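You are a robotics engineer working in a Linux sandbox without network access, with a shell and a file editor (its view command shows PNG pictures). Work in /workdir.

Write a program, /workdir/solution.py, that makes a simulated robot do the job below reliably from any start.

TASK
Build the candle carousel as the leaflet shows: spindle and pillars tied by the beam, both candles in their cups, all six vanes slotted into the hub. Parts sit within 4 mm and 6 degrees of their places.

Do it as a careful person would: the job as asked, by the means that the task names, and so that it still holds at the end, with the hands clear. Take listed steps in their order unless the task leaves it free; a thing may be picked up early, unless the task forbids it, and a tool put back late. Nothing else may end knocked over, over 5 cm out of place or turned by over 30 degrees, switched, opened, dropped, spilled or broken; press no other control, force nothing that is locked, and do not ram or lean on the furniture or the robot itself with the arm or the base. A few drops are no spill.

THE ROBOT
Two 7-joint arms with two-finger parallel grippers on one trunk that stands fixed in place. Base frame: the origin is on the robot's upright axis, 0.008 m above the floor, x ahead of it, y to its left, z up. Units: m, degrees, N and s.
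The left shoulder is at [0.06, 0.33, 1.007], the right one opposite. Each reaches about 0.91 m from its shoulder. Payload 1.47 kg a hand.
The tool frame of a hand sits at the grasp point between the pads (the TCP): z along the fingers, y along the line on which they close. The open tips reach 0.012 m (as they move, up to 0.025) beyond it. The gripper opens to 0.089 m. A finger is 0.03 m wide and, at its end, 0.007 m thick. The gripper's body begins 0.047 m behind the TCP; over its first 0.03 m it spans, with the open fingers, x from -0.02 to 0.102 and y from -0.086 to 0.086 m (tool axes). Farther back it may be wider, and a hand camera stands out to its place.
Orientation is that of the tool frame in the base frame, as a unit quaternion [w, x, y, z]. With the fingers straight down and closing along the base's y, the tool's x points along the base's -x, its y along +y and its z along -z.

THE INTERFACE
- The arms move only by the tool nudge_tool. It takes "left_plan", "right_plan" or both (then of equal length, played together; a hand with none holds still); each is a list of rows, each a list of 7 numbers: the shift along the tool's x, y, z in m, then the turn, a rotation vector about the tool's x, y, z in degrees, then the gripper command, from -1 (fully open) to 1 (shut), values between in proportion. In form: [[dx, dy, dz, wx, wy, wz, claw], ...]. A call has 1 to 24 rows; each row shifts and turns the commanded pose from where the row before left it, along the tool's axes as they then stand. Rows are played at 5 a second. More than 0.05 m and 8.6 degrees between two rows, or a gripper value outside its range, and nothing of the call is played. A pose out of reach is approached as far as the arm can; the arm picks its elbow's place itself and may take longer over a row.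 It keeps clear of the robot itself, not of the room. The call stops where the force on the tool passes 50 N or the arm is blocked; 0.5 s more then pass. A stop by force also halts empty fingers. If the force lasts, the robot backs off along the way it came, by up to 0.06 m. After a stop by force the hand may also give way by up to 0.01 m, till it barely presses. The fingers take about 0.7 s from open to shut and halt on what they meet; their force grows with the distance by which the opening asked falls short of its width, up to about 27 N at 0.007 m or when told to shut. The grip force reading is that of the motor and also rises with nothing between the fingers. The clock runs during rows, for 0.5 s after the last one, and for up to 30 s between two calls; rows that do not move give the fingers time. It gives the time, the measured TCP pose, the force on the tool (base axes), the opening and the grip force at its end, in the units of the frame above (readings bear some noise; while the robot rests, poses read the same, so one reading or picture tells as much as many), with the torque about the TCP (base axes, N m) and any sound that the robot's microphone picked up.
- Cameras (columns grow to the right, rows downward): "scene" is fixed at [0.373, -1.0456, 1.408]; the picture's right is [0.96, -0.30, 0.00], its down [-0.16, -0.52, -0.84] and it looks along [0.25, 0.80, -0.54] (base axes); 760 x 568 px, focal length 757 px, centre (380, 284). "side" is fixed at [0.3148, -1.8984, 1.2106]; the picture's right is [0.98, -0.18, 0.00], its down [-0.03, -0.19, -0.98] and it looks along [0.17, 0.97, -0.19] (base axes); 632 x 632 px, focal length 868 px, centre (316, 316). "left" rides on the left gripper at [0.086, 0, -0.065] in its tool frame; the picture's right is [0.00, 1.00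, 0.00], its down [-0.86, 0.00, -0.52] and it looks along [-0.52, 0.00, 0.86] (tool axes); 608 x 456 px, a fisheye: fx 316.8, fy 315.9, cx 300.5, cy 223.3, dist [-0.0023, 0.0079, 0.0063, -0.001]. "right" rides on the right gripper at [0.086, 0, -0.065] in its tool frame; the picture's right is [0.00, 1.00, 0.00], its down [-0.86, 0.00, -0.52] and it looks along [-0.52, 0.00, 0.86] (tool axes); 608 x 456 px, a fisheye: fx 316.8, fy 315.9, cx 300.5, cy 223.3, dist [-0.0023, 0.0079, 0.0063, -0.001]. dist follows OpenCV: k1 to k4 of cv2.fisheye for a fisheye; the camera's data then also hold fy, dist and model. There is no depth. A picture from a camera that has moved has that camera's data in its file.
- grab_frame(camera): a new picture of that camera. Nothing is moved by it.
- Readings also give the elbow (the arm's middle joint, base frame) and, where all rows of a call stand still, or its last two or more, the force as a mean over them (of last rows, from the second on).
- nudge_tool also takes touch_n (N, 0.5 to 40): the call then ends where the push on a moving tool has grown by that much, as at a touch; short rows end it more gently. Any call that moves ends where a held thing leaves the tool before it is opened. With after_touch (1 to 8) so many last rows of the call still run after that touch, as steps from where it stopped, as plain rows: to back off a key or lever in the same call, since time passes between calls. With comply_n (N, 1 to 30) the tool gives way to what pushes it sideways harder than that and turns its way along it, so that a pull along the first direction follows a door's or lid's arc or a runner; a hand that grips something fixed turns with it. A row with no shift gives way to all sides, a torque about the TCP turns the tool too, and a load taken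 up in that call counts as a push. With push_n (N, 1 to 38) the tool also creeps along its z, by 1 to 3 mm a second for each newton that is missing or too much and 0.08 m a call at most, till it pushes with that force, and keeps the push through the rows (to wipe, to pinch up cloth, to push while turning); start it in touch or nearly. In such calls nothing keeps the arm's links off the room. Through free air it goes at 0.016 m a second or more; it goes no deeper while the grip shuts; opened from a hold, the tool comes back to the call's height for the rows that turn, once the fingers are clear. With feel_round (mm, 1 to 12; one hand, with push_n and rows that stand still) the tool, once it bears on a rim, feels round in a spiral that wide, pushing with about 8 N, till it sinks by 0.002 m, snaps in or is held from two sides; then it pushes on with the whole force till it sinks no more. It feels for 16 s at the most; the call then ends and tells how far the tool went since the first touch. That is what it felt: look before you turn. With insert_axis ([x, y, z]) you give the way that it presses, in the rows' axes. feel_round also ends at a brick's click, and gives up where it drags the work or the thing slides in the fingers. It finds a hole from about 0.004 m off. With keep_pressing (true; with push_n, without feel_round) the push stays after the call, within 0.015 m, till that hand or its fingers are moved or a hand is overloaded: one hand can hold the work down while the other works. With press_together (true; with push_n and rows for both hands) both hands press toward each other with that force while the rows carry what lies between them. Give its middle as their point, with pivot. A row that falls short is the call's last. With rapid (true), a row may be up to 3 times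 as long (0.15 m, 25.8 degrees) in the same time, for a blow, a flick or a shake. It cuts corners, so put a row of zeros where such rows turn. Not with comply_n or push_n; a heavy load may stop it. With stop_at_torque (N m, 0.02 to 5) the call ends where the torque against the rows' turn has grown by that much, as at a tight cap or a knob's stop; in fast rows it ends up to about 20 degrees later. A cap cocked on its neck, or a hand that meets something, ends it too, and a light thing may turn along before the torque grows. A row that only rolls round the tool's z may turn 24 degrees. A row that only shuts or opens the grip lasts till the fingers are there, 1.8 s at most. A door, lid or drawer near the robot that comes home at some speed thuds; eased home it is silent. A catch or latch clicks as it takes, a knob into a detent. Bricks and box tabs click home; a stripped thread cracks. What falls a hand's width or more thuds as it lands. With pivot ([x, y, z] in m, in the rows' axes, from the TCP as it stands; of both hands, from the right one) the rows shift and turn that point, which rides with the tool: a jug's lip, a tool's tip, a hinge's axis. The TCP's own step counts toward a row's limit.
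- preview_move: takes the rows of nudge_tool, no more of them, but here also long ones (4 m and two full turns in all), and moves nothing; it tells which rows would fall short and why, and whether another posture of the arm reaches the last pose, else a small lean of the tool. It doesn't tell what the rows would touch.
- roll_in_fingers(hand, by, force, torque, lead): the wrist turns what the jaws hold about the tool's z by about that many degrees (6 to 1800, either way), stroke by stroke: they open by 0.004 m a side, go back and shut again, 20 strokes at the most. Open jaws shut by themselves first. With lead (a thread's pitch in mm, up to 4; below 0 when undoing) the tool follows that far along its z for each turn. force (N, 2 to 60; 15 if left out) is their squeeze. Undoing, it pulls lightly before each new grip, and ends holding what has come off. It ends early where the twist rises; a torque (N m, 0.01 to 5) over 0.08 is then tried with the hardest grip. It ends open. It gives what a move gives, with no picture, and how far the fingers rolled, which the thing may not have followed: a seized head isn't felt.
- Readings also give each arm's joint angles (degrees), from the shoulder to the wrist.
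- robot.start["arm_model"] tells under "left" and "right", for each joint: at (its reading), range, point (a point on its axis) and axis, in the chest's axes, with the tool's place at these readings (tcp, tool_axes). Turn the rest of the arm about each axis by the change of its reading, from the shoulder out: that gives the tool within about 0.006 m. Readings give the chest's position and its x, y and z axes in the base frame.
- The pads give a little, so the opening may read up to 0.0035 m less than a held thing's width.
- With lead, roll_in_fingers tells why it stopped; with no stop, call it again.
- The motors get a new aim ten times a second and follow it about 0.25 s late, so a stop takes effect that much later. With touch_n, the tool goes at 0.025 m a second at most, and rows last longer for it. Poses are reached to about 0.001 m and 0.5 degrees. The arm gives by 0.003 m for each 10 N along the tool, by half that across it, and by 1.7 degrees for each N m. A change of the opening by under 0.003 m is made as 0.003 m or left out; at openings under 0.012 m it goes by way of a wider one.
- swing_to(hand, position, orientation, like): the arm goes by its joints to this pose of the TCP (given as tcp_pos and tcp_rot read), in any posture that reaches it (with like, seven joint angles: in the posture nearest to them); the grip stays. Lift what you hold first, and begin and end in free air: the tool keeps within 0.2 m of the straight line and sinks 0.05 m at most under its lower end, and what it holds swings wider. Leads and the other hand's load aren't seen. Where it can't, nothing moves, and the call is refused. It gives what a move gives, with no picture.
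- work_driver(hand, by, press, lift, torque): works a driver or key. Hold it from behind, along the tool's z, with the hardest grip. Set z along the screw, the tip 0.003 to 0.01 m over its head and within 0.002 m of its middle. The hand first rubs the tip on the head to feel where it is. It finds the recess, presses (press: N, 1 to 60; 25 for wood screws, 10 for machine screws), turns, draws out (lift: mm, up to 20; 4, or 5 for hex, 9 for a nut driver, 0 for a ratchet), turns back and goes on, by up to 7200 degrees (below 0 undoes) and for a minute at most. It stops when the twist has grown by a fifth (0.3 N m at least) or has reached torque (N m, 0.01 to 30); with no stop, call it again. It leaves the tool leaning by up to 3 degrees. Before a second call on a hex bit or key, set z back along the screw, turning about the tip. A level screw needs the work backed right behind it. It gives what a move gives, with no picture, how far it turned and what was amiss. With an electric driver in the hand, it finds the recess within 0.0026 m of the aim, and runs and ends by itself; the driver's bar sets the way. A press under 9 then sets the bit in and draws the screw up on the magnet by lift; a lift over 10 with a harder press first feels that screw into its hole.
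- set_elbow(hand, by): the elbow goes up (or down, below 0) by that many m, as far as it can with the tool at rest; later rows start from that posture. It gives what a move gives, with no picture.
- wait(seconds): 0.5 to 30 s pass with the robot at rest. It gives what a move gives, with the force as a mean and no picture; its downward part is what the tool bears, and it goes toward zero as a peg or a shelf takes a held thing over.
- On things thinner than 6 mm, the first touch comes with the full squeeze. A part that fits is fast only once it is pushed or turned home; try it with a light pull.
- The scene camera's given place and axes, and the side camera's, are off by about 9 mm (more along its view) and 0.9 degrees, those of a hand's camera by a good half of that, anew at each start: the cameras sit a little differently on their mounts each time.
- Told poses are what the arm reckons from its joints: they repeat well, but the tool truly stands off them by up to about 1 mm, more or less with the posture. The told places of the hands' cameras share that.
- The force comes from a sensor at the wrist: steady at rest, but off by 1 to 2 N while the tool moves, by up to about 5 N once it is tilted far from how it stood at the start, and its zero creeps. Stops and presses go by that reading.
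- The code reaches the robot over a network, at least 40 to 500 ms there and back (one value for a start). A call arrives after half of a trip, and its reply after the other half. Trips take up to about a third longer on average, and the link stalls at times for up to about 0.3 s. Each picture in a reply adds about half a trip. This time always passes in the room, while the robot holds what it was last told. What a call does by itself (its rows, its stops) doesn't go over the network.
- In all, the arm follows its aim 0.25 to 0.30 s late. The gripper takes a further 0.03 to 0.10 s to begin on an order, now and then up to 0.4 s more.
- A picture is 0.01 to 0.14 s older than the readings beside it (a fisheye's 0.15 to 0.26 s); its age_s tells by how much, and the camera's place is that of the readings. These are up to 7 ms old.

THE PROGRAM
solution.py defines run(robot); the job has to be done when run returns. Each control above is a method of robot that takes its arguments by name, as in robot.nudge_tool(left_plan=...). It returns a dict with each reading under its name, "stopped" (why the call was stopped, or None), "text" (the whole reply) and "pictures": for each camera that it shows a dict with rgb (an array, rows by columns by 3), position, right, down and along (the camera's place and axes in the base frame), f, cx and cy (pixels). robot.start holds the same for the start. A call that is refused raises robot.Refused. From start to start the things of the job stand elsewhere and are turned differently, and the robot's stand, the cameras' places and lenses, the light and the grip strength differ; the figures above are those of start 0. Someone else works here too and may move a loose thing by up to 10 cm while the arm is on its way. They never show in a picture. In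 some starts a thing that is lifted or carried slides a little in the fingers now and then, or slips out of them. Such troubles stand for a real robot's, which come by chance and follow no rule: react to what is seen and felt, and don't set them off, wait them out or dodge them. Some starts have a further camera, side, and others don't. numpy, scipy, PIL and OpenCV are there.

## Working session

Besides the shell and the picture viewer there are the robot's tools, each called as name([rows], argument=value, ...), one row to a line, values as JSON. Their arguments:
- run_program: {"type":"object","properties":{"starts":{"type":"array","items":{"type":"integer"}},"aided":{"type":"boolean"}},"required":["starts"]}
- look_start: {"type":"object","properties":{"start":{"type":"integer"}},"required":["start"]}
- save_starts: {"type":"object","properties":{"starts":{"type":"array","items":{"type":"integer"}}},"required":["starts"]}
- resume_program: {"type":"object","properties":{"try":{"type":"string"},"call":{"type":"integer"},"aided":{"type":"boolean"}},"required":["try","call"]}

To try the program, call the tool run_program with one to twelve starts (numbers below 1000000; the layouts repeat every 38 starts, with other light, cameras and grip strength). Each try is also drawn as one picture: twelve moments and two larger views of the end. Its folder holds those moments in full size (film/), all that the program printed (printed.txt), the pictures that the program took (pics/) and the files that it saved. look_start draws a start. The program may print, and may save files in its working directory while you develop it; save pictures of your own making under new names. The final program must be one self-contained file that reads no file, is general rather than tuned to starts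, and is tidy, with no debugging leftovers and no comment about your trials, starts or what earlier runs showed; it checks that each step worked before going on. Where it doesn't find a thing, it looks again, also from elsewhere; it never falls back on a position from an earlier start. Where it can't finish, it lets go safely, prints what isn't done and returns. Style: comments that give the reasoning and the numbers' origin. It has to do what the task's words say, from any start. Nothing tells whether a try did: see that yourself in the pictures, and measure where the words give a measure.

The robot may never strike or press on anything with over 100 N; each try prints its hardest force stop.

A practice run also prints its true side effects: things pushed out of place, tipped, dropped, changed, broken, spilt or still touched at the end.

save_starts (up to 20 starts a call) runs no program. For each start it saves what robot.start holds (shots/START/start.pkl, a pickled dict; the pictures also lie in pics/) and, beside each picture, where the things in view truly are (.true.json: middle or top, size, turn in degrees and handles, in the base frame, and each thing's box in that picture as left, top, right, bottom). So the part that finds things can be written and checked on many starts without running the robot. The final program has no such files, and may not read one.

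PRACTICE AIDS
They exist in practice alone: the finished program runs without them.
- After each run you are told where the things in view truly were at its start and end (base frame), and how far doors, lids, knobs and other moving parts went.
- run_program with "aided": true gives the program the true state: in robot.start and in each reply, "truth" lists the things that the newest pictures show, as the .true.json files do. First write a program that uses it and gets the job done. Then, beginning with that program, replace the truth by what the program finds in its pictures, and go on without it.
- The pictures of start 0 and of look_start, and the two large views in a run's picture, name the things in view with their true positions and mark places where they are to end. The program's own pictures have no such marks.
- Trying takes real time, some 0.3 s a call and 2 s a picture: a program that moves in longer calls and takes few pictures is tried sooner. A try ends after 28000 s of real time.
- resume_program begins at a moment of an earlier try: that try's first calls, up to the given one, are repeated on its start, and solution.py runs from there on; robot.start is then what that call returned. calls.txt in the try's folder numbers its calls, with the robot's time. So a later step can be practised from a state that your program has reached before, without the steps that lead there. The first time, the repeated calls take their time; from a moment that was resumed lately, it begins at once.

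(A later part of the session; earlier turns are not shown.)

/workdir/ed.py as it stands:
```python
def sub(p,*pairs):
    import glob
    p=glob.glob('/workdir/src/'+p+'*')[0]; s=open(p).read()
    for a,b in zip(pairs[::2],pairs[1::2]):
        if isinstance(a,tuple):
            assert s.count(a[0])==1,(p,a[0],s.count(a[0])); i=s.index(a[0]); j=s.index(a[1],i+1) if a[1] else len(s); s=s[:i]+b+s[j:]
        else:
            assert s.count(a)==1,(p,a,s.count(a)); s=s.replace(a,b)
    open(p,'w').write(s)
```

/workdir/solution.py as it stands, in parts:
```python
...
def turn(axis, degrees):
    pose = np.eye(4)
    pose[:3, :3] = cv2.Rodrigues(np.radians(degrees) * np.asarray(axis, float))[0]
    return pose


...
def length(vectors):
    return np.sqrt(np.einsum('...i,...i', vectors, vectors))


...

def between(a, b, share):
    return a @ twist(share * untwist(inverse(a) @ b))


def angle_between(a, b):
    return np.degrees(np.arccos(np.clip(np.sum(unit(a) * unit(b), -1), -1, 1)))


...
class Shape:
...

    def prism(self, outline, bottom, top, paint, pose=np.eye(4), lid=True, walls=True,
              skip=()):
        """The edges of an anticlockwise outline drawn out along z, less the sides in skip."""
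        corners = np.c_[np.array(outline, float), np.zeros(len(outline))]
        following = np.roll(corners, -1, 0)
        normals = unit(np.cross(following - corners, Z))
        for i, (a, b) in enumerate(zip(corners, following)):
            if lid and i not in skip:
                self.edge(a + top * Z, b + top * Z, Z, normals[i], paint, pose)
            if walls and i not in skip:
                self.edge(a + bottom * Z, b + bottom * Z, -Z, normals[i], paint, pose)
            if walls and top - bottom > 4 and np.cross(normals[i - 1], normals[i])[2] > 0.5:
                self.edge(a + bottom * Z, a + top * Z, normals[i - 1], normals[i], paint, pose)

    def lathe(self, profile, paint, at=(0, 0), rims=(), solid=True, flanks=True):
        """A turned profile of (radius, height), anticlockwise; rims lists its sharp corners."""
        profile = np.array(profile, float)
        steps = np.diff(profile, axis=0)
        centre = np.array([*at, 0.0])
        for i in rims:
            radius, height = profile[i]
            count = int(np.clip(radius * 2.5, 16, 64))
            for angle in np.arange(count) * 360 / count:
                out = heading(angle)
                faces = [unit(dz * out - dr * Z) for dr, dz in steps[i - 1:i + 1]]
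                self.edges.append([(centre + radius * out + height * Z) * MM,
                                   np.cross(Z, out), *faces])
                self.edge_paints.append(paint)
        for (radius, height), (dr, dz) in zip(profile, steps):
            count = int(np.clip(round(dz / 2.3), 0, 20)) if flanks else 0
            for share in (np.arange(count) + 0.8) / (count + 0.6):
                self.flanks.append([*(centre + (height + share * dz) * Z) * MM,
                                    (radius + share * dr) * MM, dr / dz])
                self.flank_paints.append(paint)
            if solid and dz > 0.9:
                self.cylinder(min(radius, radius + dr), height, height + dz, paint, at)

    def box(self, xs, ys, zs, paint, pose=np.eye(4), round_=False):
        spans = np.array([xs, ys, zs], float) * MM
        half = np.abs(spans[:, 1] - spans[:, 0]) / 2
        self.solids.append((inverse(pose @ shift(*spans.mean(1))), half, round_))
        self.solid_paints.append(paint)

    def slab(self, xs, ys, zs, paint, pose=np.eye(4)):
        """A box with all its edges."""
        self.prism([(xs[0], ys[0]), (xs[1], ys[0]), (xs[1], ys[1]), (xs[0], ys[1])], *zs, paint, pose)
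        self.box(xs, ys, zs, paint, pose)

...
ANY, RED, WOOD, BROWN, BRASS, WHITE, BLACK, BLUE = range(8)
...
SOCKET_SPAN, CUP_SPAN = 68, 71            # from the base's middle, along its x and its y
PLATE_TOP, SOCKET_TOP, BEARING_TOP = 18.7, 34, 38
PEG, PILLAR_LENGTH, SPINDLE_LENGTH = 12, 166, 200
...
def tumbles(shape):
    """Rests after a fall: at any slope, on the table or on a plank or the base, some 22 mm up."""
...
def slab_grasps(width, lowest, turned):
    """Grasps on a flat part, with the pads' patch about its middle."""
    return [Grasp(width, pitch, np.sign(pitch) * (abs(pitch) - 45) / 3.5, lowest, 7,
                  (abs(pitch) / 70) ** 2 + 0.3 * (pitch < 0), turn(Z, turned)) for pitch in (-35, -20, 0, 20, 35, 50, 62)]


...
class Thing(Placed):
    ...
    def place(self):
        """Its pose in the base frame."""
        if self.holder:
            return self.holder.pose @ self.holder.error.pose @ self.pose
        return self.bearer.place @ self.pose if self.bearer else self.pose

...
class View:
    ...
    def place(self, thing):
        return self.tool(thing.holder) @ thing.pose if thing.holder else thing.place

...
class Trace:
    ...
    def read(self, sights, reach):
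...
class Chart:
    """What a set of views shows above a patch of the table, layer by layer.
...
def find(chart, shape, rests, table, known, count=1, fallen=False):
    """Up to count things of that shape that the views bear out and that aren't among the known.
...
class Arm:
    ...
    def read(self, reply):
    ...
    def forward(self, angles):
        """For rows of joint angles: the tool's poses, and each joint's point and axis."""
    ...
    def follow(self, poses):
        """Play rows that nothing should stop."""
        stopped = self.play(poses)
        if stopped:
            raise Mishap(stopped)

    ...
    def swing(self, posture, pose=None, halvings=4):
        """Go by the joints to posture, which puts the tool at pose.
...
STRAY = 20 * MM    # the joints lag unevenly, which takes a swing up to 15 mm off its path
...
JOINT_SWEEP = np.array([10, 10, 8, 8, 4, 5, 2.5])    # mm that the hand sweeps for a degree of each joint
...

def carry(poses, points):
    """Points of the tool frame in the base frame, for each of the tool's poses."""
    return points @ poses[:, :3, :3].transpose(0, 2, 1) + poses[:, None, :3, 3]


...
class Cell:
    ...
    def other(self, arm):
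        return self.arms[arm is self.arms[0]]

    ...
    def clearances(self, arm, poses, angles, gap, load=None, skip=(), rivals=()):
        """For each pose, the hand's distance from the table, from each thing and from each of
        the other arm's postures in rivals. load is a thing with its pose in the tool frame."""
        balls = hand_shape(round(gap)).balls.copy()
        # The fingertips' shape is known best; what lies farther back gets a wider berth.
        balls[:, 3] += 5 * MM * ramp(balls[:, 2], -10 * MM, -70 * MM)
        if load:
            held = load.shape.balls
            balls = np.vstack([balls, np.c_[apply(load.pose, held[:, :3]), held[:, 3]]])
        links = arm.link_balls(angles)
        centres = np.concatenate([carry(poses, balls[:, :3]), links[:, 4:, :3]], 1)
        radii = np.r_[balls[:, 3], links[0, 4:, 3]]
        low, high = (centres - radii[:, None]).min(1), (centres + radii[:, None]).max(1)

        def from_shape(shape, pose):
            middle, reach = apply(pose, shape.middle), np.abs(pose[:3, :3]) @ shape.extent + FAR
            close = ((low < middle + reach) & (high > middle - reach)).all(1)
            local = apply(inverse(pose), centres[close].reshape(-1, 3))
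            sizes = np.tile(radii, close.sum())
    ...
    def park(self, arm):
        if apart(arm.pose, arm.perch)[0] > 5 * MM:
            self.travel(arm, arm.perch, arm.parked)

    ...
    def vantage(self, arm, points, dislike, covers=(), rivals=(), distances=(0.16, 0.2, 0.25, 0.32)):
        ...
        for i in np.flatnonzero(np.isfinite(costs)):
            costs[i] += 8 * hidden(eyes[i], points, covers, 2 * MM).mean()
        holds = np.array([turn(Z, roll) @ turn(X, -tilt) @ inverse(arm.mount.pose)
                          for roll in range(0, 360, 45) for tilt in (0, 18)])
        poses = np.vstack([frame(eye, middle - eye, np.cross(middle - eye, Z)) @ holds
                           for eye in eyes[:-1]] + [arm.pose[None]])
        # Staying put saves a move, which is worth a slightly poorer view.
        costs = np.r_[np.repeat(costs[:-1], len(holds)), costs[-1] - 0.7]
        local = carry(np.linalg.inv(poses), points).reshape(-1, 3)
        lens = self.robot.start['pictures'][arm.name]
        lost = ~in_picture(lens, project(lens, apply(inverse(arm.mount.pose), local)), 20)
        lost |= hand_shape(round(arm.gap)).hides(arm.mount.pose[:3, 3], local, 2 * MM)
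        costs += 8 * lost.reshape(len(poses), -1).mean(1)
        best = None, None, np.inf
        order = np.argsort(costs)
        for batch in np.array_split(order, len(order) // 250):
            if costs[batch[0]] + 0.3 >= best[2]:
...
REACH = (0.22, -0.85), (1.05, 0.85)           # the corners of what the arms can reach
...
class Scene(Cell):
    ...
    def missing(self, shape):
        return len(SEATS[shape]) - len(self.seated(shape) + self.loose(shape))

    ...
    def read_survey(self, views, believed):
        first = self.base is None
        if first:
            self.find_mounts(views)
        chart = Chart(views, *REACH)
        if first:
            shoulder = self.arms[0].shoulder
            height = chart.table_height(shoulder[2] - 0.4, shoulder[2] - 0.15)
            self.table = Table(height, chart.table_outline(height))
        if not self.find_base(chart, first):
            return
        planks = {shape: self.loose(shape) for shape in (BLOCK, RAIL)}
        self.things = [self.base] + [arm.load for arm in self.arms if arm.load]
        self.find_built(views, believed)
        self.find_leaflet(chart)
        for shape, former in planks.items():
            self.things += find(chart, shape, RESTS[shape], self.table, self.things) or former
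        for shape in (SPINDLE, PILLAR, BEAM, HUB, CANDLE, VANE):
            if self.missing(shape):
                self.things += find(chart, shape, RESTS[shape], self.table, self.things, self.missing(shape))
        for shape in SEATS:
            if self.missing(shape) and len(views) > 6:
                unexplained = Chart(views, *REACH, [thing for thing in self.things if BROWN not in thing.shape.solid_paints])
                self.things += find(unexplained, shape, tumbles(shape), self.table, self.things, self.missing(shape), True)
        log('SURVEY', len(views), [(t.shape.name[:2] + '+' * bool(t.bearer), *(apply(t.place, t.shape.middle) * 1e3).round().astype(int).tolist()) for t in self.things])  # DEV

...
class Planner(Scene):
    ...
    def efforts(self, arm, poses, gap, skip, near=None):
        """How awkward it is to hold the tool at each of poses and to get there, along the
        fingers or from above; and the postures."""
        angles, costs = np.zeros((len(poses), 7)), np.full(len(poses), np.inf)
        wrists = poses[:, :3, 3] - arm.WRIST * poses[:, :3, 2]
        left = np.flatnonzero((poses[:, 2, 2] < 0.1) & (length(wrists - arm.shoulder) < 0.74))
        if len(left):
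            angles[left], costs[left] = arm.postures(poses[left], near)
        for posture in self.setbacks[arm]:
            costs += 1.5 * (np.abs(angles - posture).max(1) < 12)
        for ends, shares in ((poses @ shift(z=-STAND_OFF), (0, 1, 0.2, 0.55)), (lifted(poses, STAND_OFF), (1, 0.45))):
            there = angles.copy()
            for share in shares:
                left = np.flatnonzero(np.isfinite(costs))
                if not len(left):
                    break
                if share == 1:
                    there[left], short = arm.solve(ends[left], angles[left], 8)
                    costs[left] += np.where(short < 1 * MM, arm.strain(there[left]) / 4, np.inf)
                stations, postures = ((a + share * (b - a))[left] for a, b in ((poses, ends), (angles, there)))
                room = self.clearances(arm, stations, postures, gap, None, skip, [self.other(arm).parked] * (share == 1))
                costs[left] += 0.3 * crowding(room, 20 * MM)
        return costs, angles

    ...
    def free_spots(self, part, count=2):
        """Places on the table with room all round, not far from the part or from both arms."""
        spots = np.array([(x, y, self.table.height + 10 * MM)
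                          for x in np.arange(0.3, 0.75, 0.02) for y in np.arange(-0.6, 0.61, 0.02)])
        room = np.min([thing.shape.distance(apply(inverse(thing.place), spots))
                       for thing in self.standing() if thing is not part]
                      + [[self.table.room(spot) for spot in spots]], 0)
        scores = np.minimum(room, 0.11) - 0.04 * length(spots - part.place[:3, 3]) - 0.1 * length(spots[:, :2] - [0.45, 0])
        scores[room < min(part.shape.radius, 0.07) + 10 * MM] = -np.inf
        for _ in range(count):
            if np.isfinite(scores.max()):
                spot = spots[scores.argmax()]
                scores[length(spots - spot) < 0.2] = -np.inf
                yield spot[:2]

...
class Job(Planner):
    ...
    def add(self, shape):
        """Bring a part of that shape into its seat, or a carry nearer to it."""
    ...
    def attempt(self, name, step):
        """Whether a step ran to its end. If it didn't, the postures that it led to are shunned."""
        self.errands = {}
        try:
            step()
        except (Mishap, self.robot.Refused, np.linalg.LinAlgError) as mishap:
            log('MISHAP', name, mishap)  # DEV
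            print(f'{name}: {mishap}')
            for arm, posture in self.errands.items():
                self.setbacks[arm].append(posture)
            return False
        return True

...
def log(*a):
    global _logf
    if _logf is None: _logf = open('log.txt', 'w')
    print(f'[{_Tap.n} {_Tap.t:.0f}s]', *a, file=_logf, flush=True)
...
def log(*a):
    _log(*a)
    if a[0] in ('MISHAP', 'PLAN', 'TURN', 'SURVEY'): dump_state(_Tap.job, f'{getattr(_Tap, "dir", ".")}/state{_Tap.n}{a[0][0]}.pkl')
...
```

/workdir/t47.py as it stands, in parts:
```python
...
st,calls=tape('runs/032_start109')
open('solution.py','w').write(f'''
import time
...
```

```bash
cd /workdir && cat src/d_*.py src/e_*.py
```

```text
# ======================================================================================
# Seeing: fitting shapes to the edges in the hand cameras' pictures
# ======================================================================================

class Placed:
    """A pose that a fit may adjust."""

    def __init__(self, pose):
        self.pose = pose


class Thing(Placed):
    """A shape with a pose: in the tool frame of the arm that holds it, in the frame of the
    part that bears it, or else in the base frame."""

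    def __init__(self, shape, pose, holder=None, bearer=None):
        super().__init__(pose)
        self.shape, self.holder, self.bearer = shape, holder, bearer

    @property
    def place(self):
        """Its pose in the base frame."""
        if self.holder:
            return self.holder.pose @ self.holder.error.pose @ self.pose
        return self.bearer.place @ self.pose if self.bearer else self.pose

    def chain(self):
        return [self] + (self.bearer.chain() if self.bearer else [])


def doubt(mm, degrees, axes=np.eye(4)):
    """The covariance of a pose, from its spreads along and about the given axes of its frame."""
    spreads = np.r_[np.broadcast_to(mm, 3) * MM, np.radians(np.broadcast_to(degrees, 3))]
    basis = np.kron(np.eye(2), axes[:3, :3])
    basis[:3, 3:] = np.cross(axes[:3, 3], axes[:3, :3].T).T
    return basis @ np.diag(spreads ** 2) @ basis.T


def level_doubt(thing, mm, degrees):
    """The same along the room's axes, about the thing's middle."""
    return doubt(mm, degrees, frame(thing.shape.middle, thing.place[2, :3], thing.place[0, :3]))


class View:
    """A picture from a hand camera, with how both hands stood when it was taken."""

    def __init__(self, picture, arm, arms):
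        self.picture, self.arm = picture, arm
        self.told = {each: each.pose for each in arms}
        self.errors = {each: each.error for each in arms}
        self.hands = [each.hand for each in arms]
        # Light blurs before the camera's gamma is put on, so edges are found with that undone.
        self.rgb = 81 * (picture['rgb'].astype(np.float32) / 130) ** 1.6
        self.paints = paint_maps(picture['rgb'], arm.cast)

    def tool(self, arm):
        return self.told[arm] @ self.errors[arm].pose

    @property
    def camera(self):
        return self.tool(self.arm) @ self.arm.mount.pose

    def place(self, thing):
        return self.tool(thing.holder) @ thing.pose if thing.holder else thing.place

    def pixels(self, points):
        """Where points of the base frame show."""
        return project(self.picture, apply(inverse(self.camera), points))

    def shows(self, points, things=(), grow=1.0 * MM):
        """Which points lie in the picture, with neither a hand nor one of things before them."""
        shown = in_picture(self.picture, self.pixels(points))
        placed = [(thing.shape, self.place(thing)) for thing in (*self.hands, *things)]
        return shown & ~hidden(self.camera[:3, 3], points, placed, grow)


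def told_camera(picture):
    return frame(picture['position'], np.array(picture['along']), np.array(picture['right']))


def project(lens, points):
    """OpenCV's fisheye model, from the camera's frame to pixels."""
    off_axis = np.hypot(points[..., 0], points[..., 1]) + 1e-12
    angle = np.arctan2(off_axis, points[..., 2])
    bent = np.minimum(angle, 1.6) ** 2
    scale = angle * np.polyval([*lens['dist'][::-1], 1], bent) / off_axis
    return points[..., :2] * scale[..., None] * [lens['f'], lens['fy']] + [lens['cx'], lens['cy']]


def in_picture(lens, pixels, border=4):
    """Inside the frame, and inside the lens's circle, which cuts the corners off at 1.08 f."""
    rows, columns = lens['rgb'].shape[:2]
    inside = (pixels > border) & (pixels < [columns - 1 - border, rows - 1 - border])
    return inside.all(-1) & (length(pixels - [lens['cx'], lens['cy']]) < 1.08 * lens['f'] - border)


def hidden(eye, points, placed, grow):
    """Which points are hidden from eye by any of the (shape, pose) pairs."""
    result = np.zeros(len(points), bool)
    rays = points - eye
    for shape, pose in placed:
        middle = apply(pose, shape.middle) - eye
        share = np.clip(rays @ middle / (rays ** 2).sum(1), 0, 1)
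        near = ~result & (length(share[:, None] * rays - middle) < shape.radius + 2 * grow)
        if near.any():
            back = inverse(pose)
            result[near] = shape.hides(apply(back, eye), apply(back, points[near]), grow)
    return result


def sample(image, pixels, how=cv2.INTER_LINEAR):
    """The image's values at a two-dimensional array of pixels."""
    return cv2.remap(image, pixels.astype(np.float32), None, how, borderMode=cv2.BORDER_REPLICATE)


class Trace:
    """What one view shows across each visible edge point of one thing, reach pixels each way."""

    STEP = 0.5    # pixels between the samples across an edge
    SIDE = 4      # samples from an edge to where its two sides show their own colours

    def __init__(self, view, thing, others, reach):
        self.view, self.thing = view, thing
        pose = view.place(thing)
        points, across, paints, free = thing.shape.outline(apply(inverse(pose), view.camera[:3, 3]))
        world = apply(pose, points)
        covers = [(other.shape, view.place(other)) for other in (*view.hands, *others)
                  if other is not thing]
        # Very near the lens, the shape's own small errors would count for many pixels.
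        shown = in_picture(view.picture, view.pixels(world)) & (length(world - view.camera[:3, 3]) > 55 * MM)
        shown[shown] = ~hidden(view.camera[:3, 3], world[shown], covers, 0.8 * MM)
        self.points, self.paints, self.free = points[shown], paints[shown], free[shown]
        self.count = len(self.points)
        if self.count:
            to_camera = inverse(view.camera) @ pose
            self.across = rotate(to_camera, across[shown])
            sights = apply(to_camera, self.points)
            # An edge is good to 0.4 pixels, and the shapes are good to 0.2 mm.
            self.noise = np.hypot(0.4, 0.2 * MM * view.picture['f'] / length(sights))
            self.read(unit(sights), reach)

    def read(self, sights, reach):
        view, side = self.view, self.SIDE
        half = int(reach / self.STEP) + 1
        self.offsets = np.arange(-half, half + 1) * self.STEP
        steps = np.arange(-half - side, half + side + 1) * self.STEP / view.picture['f']
        lines = sights[:, None] + steps[:, None] * self.across[:, None]
        # Three lines side by side average the grain out without blurring the edge.
        along = 0.8 * np.cross(sights, self.across)[:, None] / view.picture['f']
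        pixels = [project(view.picture, lines + k * along) for k in (-1, 0, 1)]
        colours = sum(sample(view.rgb, p, cv2.INTER_CUBIC) for p in pixels) / 3
        self.slope = length(colours[:, side + 1:1 - side] - colours[:, side - 1:-side - 1])
        painted = np.zeros(lines.shape[:2])
        for paint in set(self.paints):
            painted[self.paints == paint] = sample(view.paints[paint], pixels[1][self.paints == paint])
        self.inside, outside = painted[:, :-2 * side], painted[:, 2 * side:]
        # An edge counts by its contrast, up to a limit, and more with the right paint within.
        contrast = self.slope / (self.slope + 3 + 0.05 * colours[:, side:-side].mean(2))
        ends = np.where(self.free[:, None], np.maximum(self.inside - outside, 0), 0)
        self.strength = contrast * (0.25 + 0.5 * self.inside + 0.5 * ends)

    def drift(self):
        """How far, in pixels across the edges, the points have gone since they were traced."""
        to_camera = inverse(self.view.camera) @ self.view.place(self.thing)
        return self.view.picture['f'] * (unit(apply(to_camera, self.points)) * self.across).sum(1)

    def nearest_edges(self, drift):
        """For each point the best edge near its drift: where it is, and how clear."""
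        before, here, after = self.slope[:, :-2], self.slope[:, 1:-1], self.slope[:, 2:]
        peak = (here >= before) & (here > after)
        bend = np.minimum(before - 2 * here + after, -1e-6)
        places = self.offsets[1:-1] + self.STEP * np.clip(0.5 * (before - after) / bend, -1, 1)
        clear = peak * self.strength[:, 1:-1]
        best = (clear / (1 + ((places - drift[:, None]) / 2) ** 2)).argmax(1)
        rows = np.arange(self.count)
        return places[rows, best], clear[rows, best]

    def gradient(self, loose):
        """Pixels of drift for each point, per step of each loose pose in its own frame."""
        view, thing = self.view, self.thing
        world = apply(view.place(thing), self.points)
        pull = rotate(view.camera, self.across)
        pull *= view.picture['f'] / length(world - view.camera[:3, 3])[:, None]
        links = [(view.arm.mount, view.camera, -1), (view.errors[view.arm], view.tool(view.arm), -1)]
        links += [(link, view.place(link), 1) for link in thing.chain()]
        if thing.holder:
            links.append((view.errors[thing.holder], view.tool(thing.holder), 1))
        result = np.zeros((self.count, 6 * len(loose)))
        for placed, pose, sign in links:
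            if placed in loose:
                back, at = inverse(pose), 6 * loose.index(placed)
                local = rotate(back, pull)
                result[:, at:at + 6] += sign * np.c_[local, np.cross(apply(back, world), local)]
        return result

    def equations(self, loose, tolerance):
        """This trace's share of the normal equations, with the right side as the last column."""
        drift = self.drift()
        places, clear = self.nearest_edges(drift)
        misses = (places - drift) / self.noise
        weights = (clear / 0.6) ** 2 / (1 + (misses / tolerance) ** 2 / 2) ** 2    # stray edges fade out
        # Light and shade swell, shrink or shift a whole outline a little; that tells nothing of its pose.
        common = np.c_[0.7 * self.free, 0.25 * self.across]
        rows = np.c_[common, self.gradient(loose) / self.noise[:, None], misses]
        terms = rows.T @ (rows * weights[:, None])
        return terms[4:-1, 4:] - terms[4:-1, :4] @ np.linalg.solve(terms[:4, :4] + np.eye(4), terms[:4, 4:])


def trace_all(views, things, others, reach):
    traces = [Trace(view, thing, others, reach) for view in views for thing in things]
    return [trace for trace in traces if trace.count]


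class Fit:
    """Moves the poses in doubts till things lie on their edges in the views.

    Each keeps within its covariance of its prior, or else of where it is now. others are the
    things that may stand in the way.
    """

    def __init__(self, views, doubts, others=(), priors=()):
        self.views, self.others, self.loose = views, others, list(doubts)
        self.priors = {placed: placed.pose for placed in doubts} | dict(priors)
        self.doubts = {placed: covariance.copy() for placed, covariance in doubts.items()}
        for placed, covariance in self.doubts.items():
            if isinstance(placed, Thing) and placed.shape in RODS:
                covariance[5], covariance[:, 5], covariance[5, 5] = 0, 0, 1e-10

    def hunt(self, placed, things, reach, views=None):
        """Bring things onto their edges from up to reach pixels away, by moving one pose.

        Many poses are tried on the edges read once; the best of them breed the next round,
        while the edges are blurred less and less.
        """
        traces = trace_all(views or self.views, things, self.others, reach)
        if not traces:
            return
        gradient = np.vstack([trace.gradient([placed]) for trace in traces]).astype(np.float32)
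        strength = np.vstack([trace.strength for trace in traces]).astype(np.float32)
        strength = np.pad(strength - strength.mean(1, keepdims=True), ((0, 0), (1, 1)))
        starts = np.arange(len(strength)) * strength.shape[1]
        root = np.linalg.cholesky(self.doubts[placed])
        now = np.linalg.solve(root, untwist(inverse(self.priors[placed]) @ placed.pose))
        random = np.random.default_rng(0)
        tried = now + random.normal(size=(2000, 6)) * np.linspace(0, 1.5, 2000)[:, None] ** 0.5
        for blur in np.geomspace(reach / 6, 0.5, 6):
            blurred = cv2.GaussianBlur(strength, (0, 1), blur / Trace.STEP).ravel()
            columns = ((tried - now) @ root.T).astype(np.float32) @ gradient.T / Trace.STEP
            columns = np.clip(columns + strength.shape[1] / 2, 0, strength.shape[1] - 1).astype(int)
            scores = blurred[starts + columns].mean(1) - 0.001 * (tried ** 2).sum(1)
            best = tried[np.argsort(-scores)[:40]]
            scatter = 0.6 * np.linalg.cholesky(np.cov(best.T) + 1e-4 * np.eye(6))
            parents = best[(random.random(500) ** 2 * len(best)).astype(int)]
            tried = np.vstack([now, best, parents + random.normal(size=parents.shape) @ scatter.T])
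        placed.pose = placed.pose @ twist(root @ (best[0] - now))

    def settle(self, things, reaches=(3, 2)):
        """Least squares on the nearest edges."""
        loose = self.loose
        firmness = block_diag(*(np.linalg.inv(self.doubts[placed]) for placed in loose))
        for reach in reaches:
            traces = trace_all(self.views, things, self.others, reach)
            for tolerance in reach * np.array([1.0, 0.6, 0.4, 0.4]):
                normal = firmness.copy()
                push = -firmness @ np.concatenate([untwist(inverse(self.priors[placed]) @ placed.pose)
                                                   for placed in loose])
                for trace in traces:
                    terms = trace.equations(loose, tolerance)
                    normal += terms[:, :-1]
                    push += terms[:, -1]
                for placed, step in zip(loose, np.linalg.solve(normal, push).reshape(-1, 6)):
                    placed.pose = placed.pose @ twist(step)


def agreement(views, thing, others=()):
    """The share of a thing's visible outline that the pictures bear out, and its point count."""
    borne, count = 0.0, 0
    for trace in trace_all(views, [thing], others, 2):
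        places, clear = trace.nearest_edges(np.zeros(trace.count))
        painted = trace.inside[:, len(trace.offsets) // 2] > 0.2
        borne += (trace.free & painted & (np.abs(places) < 1) & (clear > 0.2)).sum()
        count += trace.free.sum()
    return borne / (count + 3), count


def gone(views, thing, others):
    """Whether the pictures show a good part of a thing's place, and none of them the thing.
    Glare may wash its paint out in one."""
    shares, counts = np.transpose([agreement([view], thing, others) for view in views])
    return counts.sum() > 50 and shares @ counts < 0.25 * counts.sum() and not (shares[counts > 12] > 0.55).any()


# ======================================================================================
# Searching: finding things on the table by their paint
# ======================================================================================

class Chart:
    """What a set of views shows above a patch of the table, layer by layer.

    A place inside a thing has that thing's paint from wherever it is seen, and a place beside
    it has not. So a thing is found by sliding its inside and its surroundings over the layers.
    """

    CELL = 3 * MM

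    def __init__(self, views, low, high, explained=()):
        """The paint of the explained things is left out, so that only what else there is shows."""
        self.views, self.low = views, np.array(low)
        self.size = np.ceil((np.array(high) - low) / self.CELL / 8).astype(int) * 8
        self.clear = [self.past(view, [arm.load for arm in view.told if arm.load], 0.4) for view in views]
        self.fresh = [self.past(view, explained, 1.5) if explained else 1 for view in views]
        self.layers = {}

    @staticmethod
    def past(view, things, distance):
        """The part of a picture in which neither the hands nor things show within distance."""
        lens = view.picture
        rows, columns = lens['rgb'].shape[:2]
        pixels = np.stack(np.meshgrid(np.arange(2, columns, 4), np.arange(2, rows, 4)), -1)
        off_axis = (pixels - [lens['cx'], lens['cy']]) / [lens['f'], lens['fy']]
        angle = length(off_axis)[..., None]
        rays = np.concatenate([np.sin(angle) * unit(off_axis), np.cos(angle)], -1)
        shown = view.shows(apply(view.camera, distance * rays.reshape(-1, 3)), things, 3 * MM)
        return cv2.resize(shown.reshape(pixels.shape[:2]).astype(np.float32), (columns, rows))

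    def sightings(self, paint, height):
        """Each view's share of the paint on the cells at that height, and whether it sees them."""
        coarse = np.stack(np.meshgrid(*(np.arange(3.5, n, 8) for n in self.size), indexing='ij'), -1)
        points = np.insert(self.low + coarse * self.CELL, 2, height, -1)
        for view, clear, fresh in zip(self.views, self.clear, self.fresh):
            pixels = cv2.resize(view.pixels(points).astype(np.float32), None, fx=8, fy=8)
            yield sample(view.paints[paint] * fresh, pixels), sample(clear, pixels)

    def layer(self, paint, height):
        key = paint, round(height / (4 * MM))
        if key not in self.layers:
            shares, seen = np.array(list(self.sightings(paint, key[1] * 4 * MM))).swapaxes(0, 1)
            self.layers[key] = (shares * seen).sum(0) / (seen.sum(0) + 0.3)
        return self.layers[key]

    def table_height(self, lowest, highest):
        """The height at which the views agree best on what is table top and what is not."""
        def discord(height):
            shares, seen = np.array(list(self.sightings(BLUE, height))).swapaxes(0, 1)
            mean = (shares * seen).sum(0) / (seen.sum(0) + 1e-6)
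            return (seen * (shares - mean) ** 2).sum() / np.maximum(seen.sum(0) - 1, 0).sum()

        # The outlines that agree are those of the flat parts, about 12 mm above the top.
        return min(np.arange(lowest, highest, 4 * MM), key=discord) - 12 * MM

    def table_outline(self, height):
        blue = (self.layer(BLUE, height) > 0.5).astype(np.uint8)
        cells = np.argwhere(cv2.morphologyEx(blue, cv2.MORPH_OPEN, np.ones((15, 15))))
        return cv2.convexHull((self.low + cells * self.CELL).astype(np.float32))

    def candidates(self, shape, rests, table):
        """The likely poses of a shape on the table, best first, as (score, pose)."""
        found = []
        rows, columns = self.size
        for rest, period in rests:
            rest = shift(*-apply(rest, shape.middle)[:2], table.height) @ rest
            marks = list(probes(shape, rest))
            reach = max(length(point[:2]) for point, _, _ in marks)
            count = int(np.ceil(np.radians(period) * reach / (3 * MM + reach / 12)))
            turns = np.array([turn(Z, period * k / count) for k in range(count)])
            scores = np.zeros((count, rows, columns), np.float32)
            for point, paint, weight in marks:
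                layer = np.float32(weight) * self.layer(paint, max(point[2], table.height))
                for score, (i, j) in zip(scores, np.round(turns[:, :2, :3] @ point / self.CELL).astype(int)):
                    score[max(-i, 0):rows - max(i, 0), max(-j, 0):columns - max(j, 0)] += (
                        layer[max(i, 0):rows - max(-i, 0), max(j, 0):columns - max(-j, 0)])
            best = scores.max(0)
            for i, j in np.argwhere((best >= cv2.dilate(best, np.ones((9, 9)))) & (best > 0.15)):
                place = self.low + np.array([i, j]) * self.CELL
                if table.room(place) > -10 * MM:
                    found.append((best[i, j], shift(*place) @ turns[scores[:, i, j].argmax()] @ rest))
        return sorted(found, key=lambda candidate: -candidate[0])


class Table:
    def __init__(self, height, outline=None):
        self.height, self.outline = height, outline

    def room(self, place):
        """How far within the table's edge a place lies."""
        return cv2.pointPolygonTest(self.outline, (float(place[0]), float(place[1])), True)


@functools.lru_cache(None)
def cloud(shape):
    """For each paint of a shape: points within it, points a little outside, and how little."""
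    halo = 4 * MM + shape.radius / 25
    points = shape.middle + (shape.extent + 2 * halo) * np.random.default_rng(0).uniform(-1, 1, (80000, 3))
    distances = shape.distances(points)
    result = {}
    for paint in set(shape.solid_paints) - {ANY}:
        away = distances[np.equal(shape.solid_paints, paint)].min(0)
        result[paint] = points[away < 0][:1500], points[(away > halo) & (away < 2 * halo)], halo
    return result


def probes(shape, rest, count=40):
    """(point, paint, weight): within a resting shape a paint counts for it, beside it against it."""
    for paint, (inside, outside, halo) in cloud(shape).items():
        inside, outside = apply(rest, inside), apply(rest, outside)
        beside = outside[cKDTree(inside[:, :2]).query(outside[:, :2])[0] > halo]
        for sign, points in ((1, inside), (-1, beside)):
            # Each next point is the farthest from those taken, which spreads them evenly.
            nearest = np.full(len(points), np.inf)
            for _ in range(count):
                point = points[nearest.argmax()]
                nearest = np.minimum(nearest, length(points - point))
                yield point, paint, sign / count / len(cloud(shape))


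def overlap(thing, other, margin):
    """The share of a thing that lies within margin of another."""
    points = np.vstack([inside[::10] for inside, _, _ in cloud(thing.shape).values()])
    return np.mean(other.shape.distance(apply(inverse(other.place) @ thing.place, points)) < margin)


def refine(views, thing, others, spread, reach=10):
    """Fit a thing to the views within spread (a covariance); returns its agreement."""
    fit = Fit(views, {thing: spread}, others)
    fit.hunt(thing, [thing], reach)
    fit.settle([thing])
    return agreement(views, thing, others)


def find(chart, shape, rests, table, known, count=1, fallen=False):
    """Up to count things of that shape that the views bear out and that aren't among the known.
    For a fallen thing the rests are only rough."""
    found, sure = [], []
    for score, pose in chart.candidates(shape, rests, table)[:4 * count + 20]:
        thing = Thing(shape, pose)
        if len(sure) >= count and score < 0.8 * sure[count - 1]:
            break
        if any(overlap(thing, other, 3 * MM) > 0.5 for other in known):
            continue
        off = max(2.5, (shape.radius / 0.07) ** 2)    # mm; the larger a thing, the vaguer its place
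        spread = level_doubt(thing, (off, off, 0.5), (0.05, 0.05, 3))
        if fallen:
            spread = doubt(2, 4 if shape in RODS else (8, 4, 4), shift(*shape.middle))
            refine(chart.views, thing, known, 4 * spread, 16)
        share, points = refine(chart.views, thing, known, spread, 5 + 2 * off)
        log('cand', shape.name, round(score, 2), round(share, 2), points, thing.pose[:3, 3], thing.pose[:3, 2], fallen)  # DEV
        # A true fit shows three quarters of its outline or more; one to the leaflet's drawings
        # up to 0.6, or more of a few points, with a score under 0.3.
        if share > (0.55 if fallen else 0.7) and (share + score - 1) * points > 10:
            # Of two fits to one thing, the one that accounts for more edges is right.
            found = sorted(found + [((share - 0.5) * points, share, score, thing)], key=lambda fit: -fit[0])
            found = [fit for i, fit in enumerate(found)
                     if all(overlap(fit[-1], better[-1], 10 * MM) < 0.4 for better in found[:i])]
            sure = sorted((score for _, share, score, _ in found if share > 0.75), reverse=True)
    return [fit[-1] for fit in found[:count]]
```

```bash
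cd /workdir && cat > e1.py <<'E'
from ed import sub
sub('g_', ('''        """Swing from one posture to the next''', '    def park('), '''        """Swing from one posture to the next. Where room is short, go by rows, which keep to the
        path; or by tiny swings if the wrist is nearly straight. 16 mm of sweep fit into a row."""
        path = np.linspace(start, end, 2 + int(np.abs(end - start) @ JOINT_SWEEP / 16))
        poses = arm.forward(path)[0]
        if goal is not None:
            poses[-1] = goal
        room = self.clearances(arm, poses, path, arm.gap, arm.load).min(1)
        for tight, stretch in itertools.groupby(range(1, len(path)), lambda i: room[i - 1:i + 1].min() < STRAY):
            steps = list(stretch)
            log('leg', arm.name, tight, len(steps), (room[steps].min() * 1e3).round(), np.abs(path[steps, 5]).min().round())  # DEV
            if tight and np.abs(path[steps, 5]).min() > 10:
                arm.follow(poses[steps])
            else:
                for i in steps if tight else steps[-1:]:
                    arm.swing(path[i], poses[i])

''')
E
python e1.py
cat > final.sh <<'E'
#!/bin/sh
cd /workdir && cat src/*.py | grep -v '# DEV$' > solution.py && python -m py_compile solution.py && python lint.py
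E
chmod +x final.sh
cat > lint.py <<'E'
import ast,builtins,collections
src=open('solution.py').read(); T=ast.parse(src)
loads=collections.Counter(n.id for n in ast.walk(T) if isinstance(n,ast.Name) and isinstance(n.ctx,ast.Load))
attrs=collections.Counter(n.attr for n in ast.walk(T) if isinstance(n,ast.Attribute) and isinstance(n.ctx,ast.Load))
kw={k.arg for n in ast.walk(T) if isinstance(n,ast.Call) for k in n.keywords}
glob=set()
for n in T.body:
    if isinstance(n,(ast.FunctionDef,ast.ClassDef)): glob.add(n.name)
    elif isinstance(n,(ast.Import,ast.ImportFrom)): glob|={a.asname or a.name for a in n.names}
    elif isinstance(n,ast.Assign): glob|={m.id for t in n.targets for m in ast.walk(t) if isinstance(m,ast.Name) and isinstance(m.ctx,ast.Store)}
print('unused globals',[g for g in glob if not loads[g]])
print('unused attrs',{n.attr for n in ast.walk(T) if isinstance(n,ast.Attribute) and isinstance(n.ctx,ast.Store) and not attrs[n.attr]})
tops=[n for n in T.body if isinstance(n,ast.FunctionDef)]+[m for n in T.body if isinstance(n,ast.ClassDef) for m in n.body if isinstance(m,ast.FunctionDef)]
calls=collections.defaultdict(list)
for n in ast.walk(T):
    if isinstance(n,ast.Call): calls[getattr(n.func,'attr',getattr(n.func,'id',None))].append(n)
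for c in T.body:
    if isinstance(c,ast.ClassDef):
        for m in c.body:
            if isinstance(m,ast.FunctionDef): m.owner=c.name
for f in tops:
    if not f.name.startswith('__') and not loads[f.name] and not attrs[f.name]: print('unused def',f.name)
    st={n.id for n in ast.walk(f) if isinstance(n,ast.Name) and isinstance(n.ctx,ast.Store)}|{n.arg for n in ast.walk(f) if isinstance(n,ast.arg)}|{n.name for n in ast.walk(f) if isinstance(n,(ast.FunctionDef,ast.ExceptHandler)) and n is not f}
    ld={n.id for n in ast.walk(f) if isinstance(n,ast.Name) and isinstance(n.ctx,ast.Load)}
    if st-ld-{'_','self',None}: print(f.name,'unused',st-ld-{'_','self',None})
    if ld-st-glob-set(dir(builtins)): print(f.name,'undefined',ld-st-glob-set(dir(builtins)))
    if st&glob: print(f.name,'shadows',st&glob)
    args=[a.arg for a in f.args.args if a.arg!='self']; name=f.owner if f.name=='__init__' else f.name
    for a in args[len(args)-len(f.args.defaults):]:
        if not any(len(c.args)>args.index(a) or any(isinstance(x,ast.Starred) for x in c.args) or a in [k.arg for k in c.keywords] for c in calls[name]): print(name,'default never overridden',a)
print('lines',src.count('\n'),'long',[(i+1,len(l)) for i,l in enumerate(src.split('\n')) if len(l)>120])
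E
./final.sh; grep -n -i -E "log\(|snap|mmdeg|fumble|DEV|start [0-9]|trial|debug" solution.py
```

```text
unused globals ['run', 'between', 'SOCKET_TOP']
unused attrs {'force'}
unused def between
probes default never overridden count
unused def run
lathe default never overridden solid
slab default never overridden pose
Fit default never overridden priors
waypoints default never overridden count
vantage default never overridden distances
free_spots default never overridden count
indirect shadows {'carry'}
pick shadows {'carry'}
set_down shadows {'carry'}
lay_over shadows {'carry'}
target shadows {'carry'}
watch shadows {'carry'}
is_made shadows {'carry'}
join shadows {'carry'}
seat shadows {'carry'}
direct_anywhere shadows {'carry'}
add shadows {'carry'}
unload shadows {'carry'}
lines 2387 long [(569, 122), (1682, 125), (1683, 123), (1852, 121), (1897, 123)]
287:    logs = np.log(cv2.GaussianBlur(rgb.astype(np.float32), (0, 0), 0.7) + 6)
```

```bash
cd /workdir && for n in 569 1682 1683 1852 1897; do sed -n ${n}p solution.py; done; grep -n "carry(" src/*.py; cat > e1.py <<'E'
from ed import sub
sub('a_', ('def between(', 'def angle_between'), '')
sub('b_', 'rims=(), solid=True, flanks=True', 'rims=(), flanks=True', 'if solid and dz > 0.9', 'if dz > 0.9',
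 'def slab(self, xs, ys, zs, paint, pose=np.eye(4))', 'def slab(self, xs, ys, zs, paint)',
 '*zs, paint, pose)\n        self.box(xs, ys, zs, paint, pose)', '*zs, paint)\n        self.box(xs, ys, zs, paint)',
 'lid=True, walls=True,\n              skip=()', 'lid=True, walls=True, skip=()')
sub('c_', 'PLATE_TOP, SOCKET_TOP, BEARING_TOP = 18.7, 34, 38', 'PLATE_TOP, BEARING_TOP = 18.7, 38',
 'turn(Z, turned)) for pitch in (-35', 'turn(Z, turned))\n            for pitch in (-35')
sub('d_', 'others=(), priors=()):', 'others=()):', ' | dict(priors)', '',
 '''Each keeps within its covariance of its prior, or else of where it is now. others are the
    things that may stand in the way.''', '''Each keeps within its covariance of its prior, which at first is where it is now. others are
    the things that may stand in the way.''')
sub('g_', 'def carry(poses', 'def apply_each(poses', '[carry(poses, balls', '[apply_each(poses, balls', 'local = carry(np', 'local = apply_each(np')
sub('h_', '''                unexplained = Chart(views, *REACH, [thing for thing in self.things if BROWN not in thing.shape.solid_paints])
                self.things += find(unexplained, shape, tumbles(shape), self.table, self.things, self.missing(shape), True)
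''', '''                # It may have fallen and lie anyhow, also on the base or a plank.
                explained = [thing for thing in self.things if BROWN not in thing.shape.solid_paints]
                self.things += find(Chart(views, *REACH, explained), shape, tumbles(shape), self.table,
                                    self.things, self.missing(shape), fallen=True)
''')
sub('i_', '''                room = self.clearances(arm, stations, postures, gap, None, skip, [self.other(arm).parked] * (share == 1))
''', '''                rivals = [self.other(arm).parked] * (share == 1)
                room = self.clearances(arm, stations, postures, gap, None, skip, rivals)
''', '''scores = np.minimum(room, 0.11) - 0.04 * length(spots - part.place[:3, 3]) - 0.1 * length(spots[:, :2] - [0.45, 0])
''', '''scores = (np.minimum(room, 0.11) - 0.04 * length(spots - part.place[:3, 3])
                  - 0.1 * length(spots[:, :2] - [0.45, 0]))
''')
sub('j_', 'except (Mishap, self.robot.Refused, np.linalg.LinAlgError) as mishap:', 'except (Mishap, self.robot.Refused, ValueError) as mishap:    # the last from a fit that degenerates')
E
python e1.py && ./final.sh && cp solution.py old/final_038.py && md5sum solution.py
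```

```text
                  (abs(pitch) / 70) ** 2 + 0.3 * (pitch < 0), turn(Z, turned)) for pitch in (-35, -20, 0, 20, 35, 50, 62)]
                unexplained = Chart(views, *REACH, [thing for thing in self.things if BROWN not in thing.shape.solid_paints])
                self.things += find(unexplained, shape, tumbles(shape), self.table, self.things, self.missing(shape), True)
                room = self.clearances(arm, stations, postures, gap, None, skip, [self.other(arm).parked] * (share == 1))
        scores = np.minimum(room, 0.11) - 0.04 * length(spots - part.place[:3, 3]) - 0.1 * length(spots[:, :2] - [0.45, 0])
src/g_cell.py:14:def carry(poses, points):
src/g_cell.py:49:        centres = np.concatenate([carry(poses, balls[:, :3]), links[:, 4:, :3]], 1)
src/g_cell.py:204:        local = carry(np.linalg.inv(poses), points).reshape(-1, 3)
unused globals ['run']
unused attrs {'force'}
probes default never overridden count
unused def run
waypoints default never overridden count
vantage default never overridden distances
free_spots default never overridden count
lines 2387 long []
7171797e01ecbd76833da2f653a90172  solution.py
```

```bash
cd /workdir && sed -i "s/^\(        self.force = .*\)$/\1  # DEV/" src/f_arm.py && ./final.sh && cp solution.py old/final_038.py && md5sum solution.py && grep -n -E "open\(|pickle|imread|truth" solution.py
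```

```text
unused globals ['run']
unused attrs set()
probes default never overridden count
unused def run
waypoints default never overridden count
vantage default never overridden distances
free_spots default never overridden count
lines 2386 long []
85f5f0a08f1bd536d3cc92c2ecc9847a  solution.py
```

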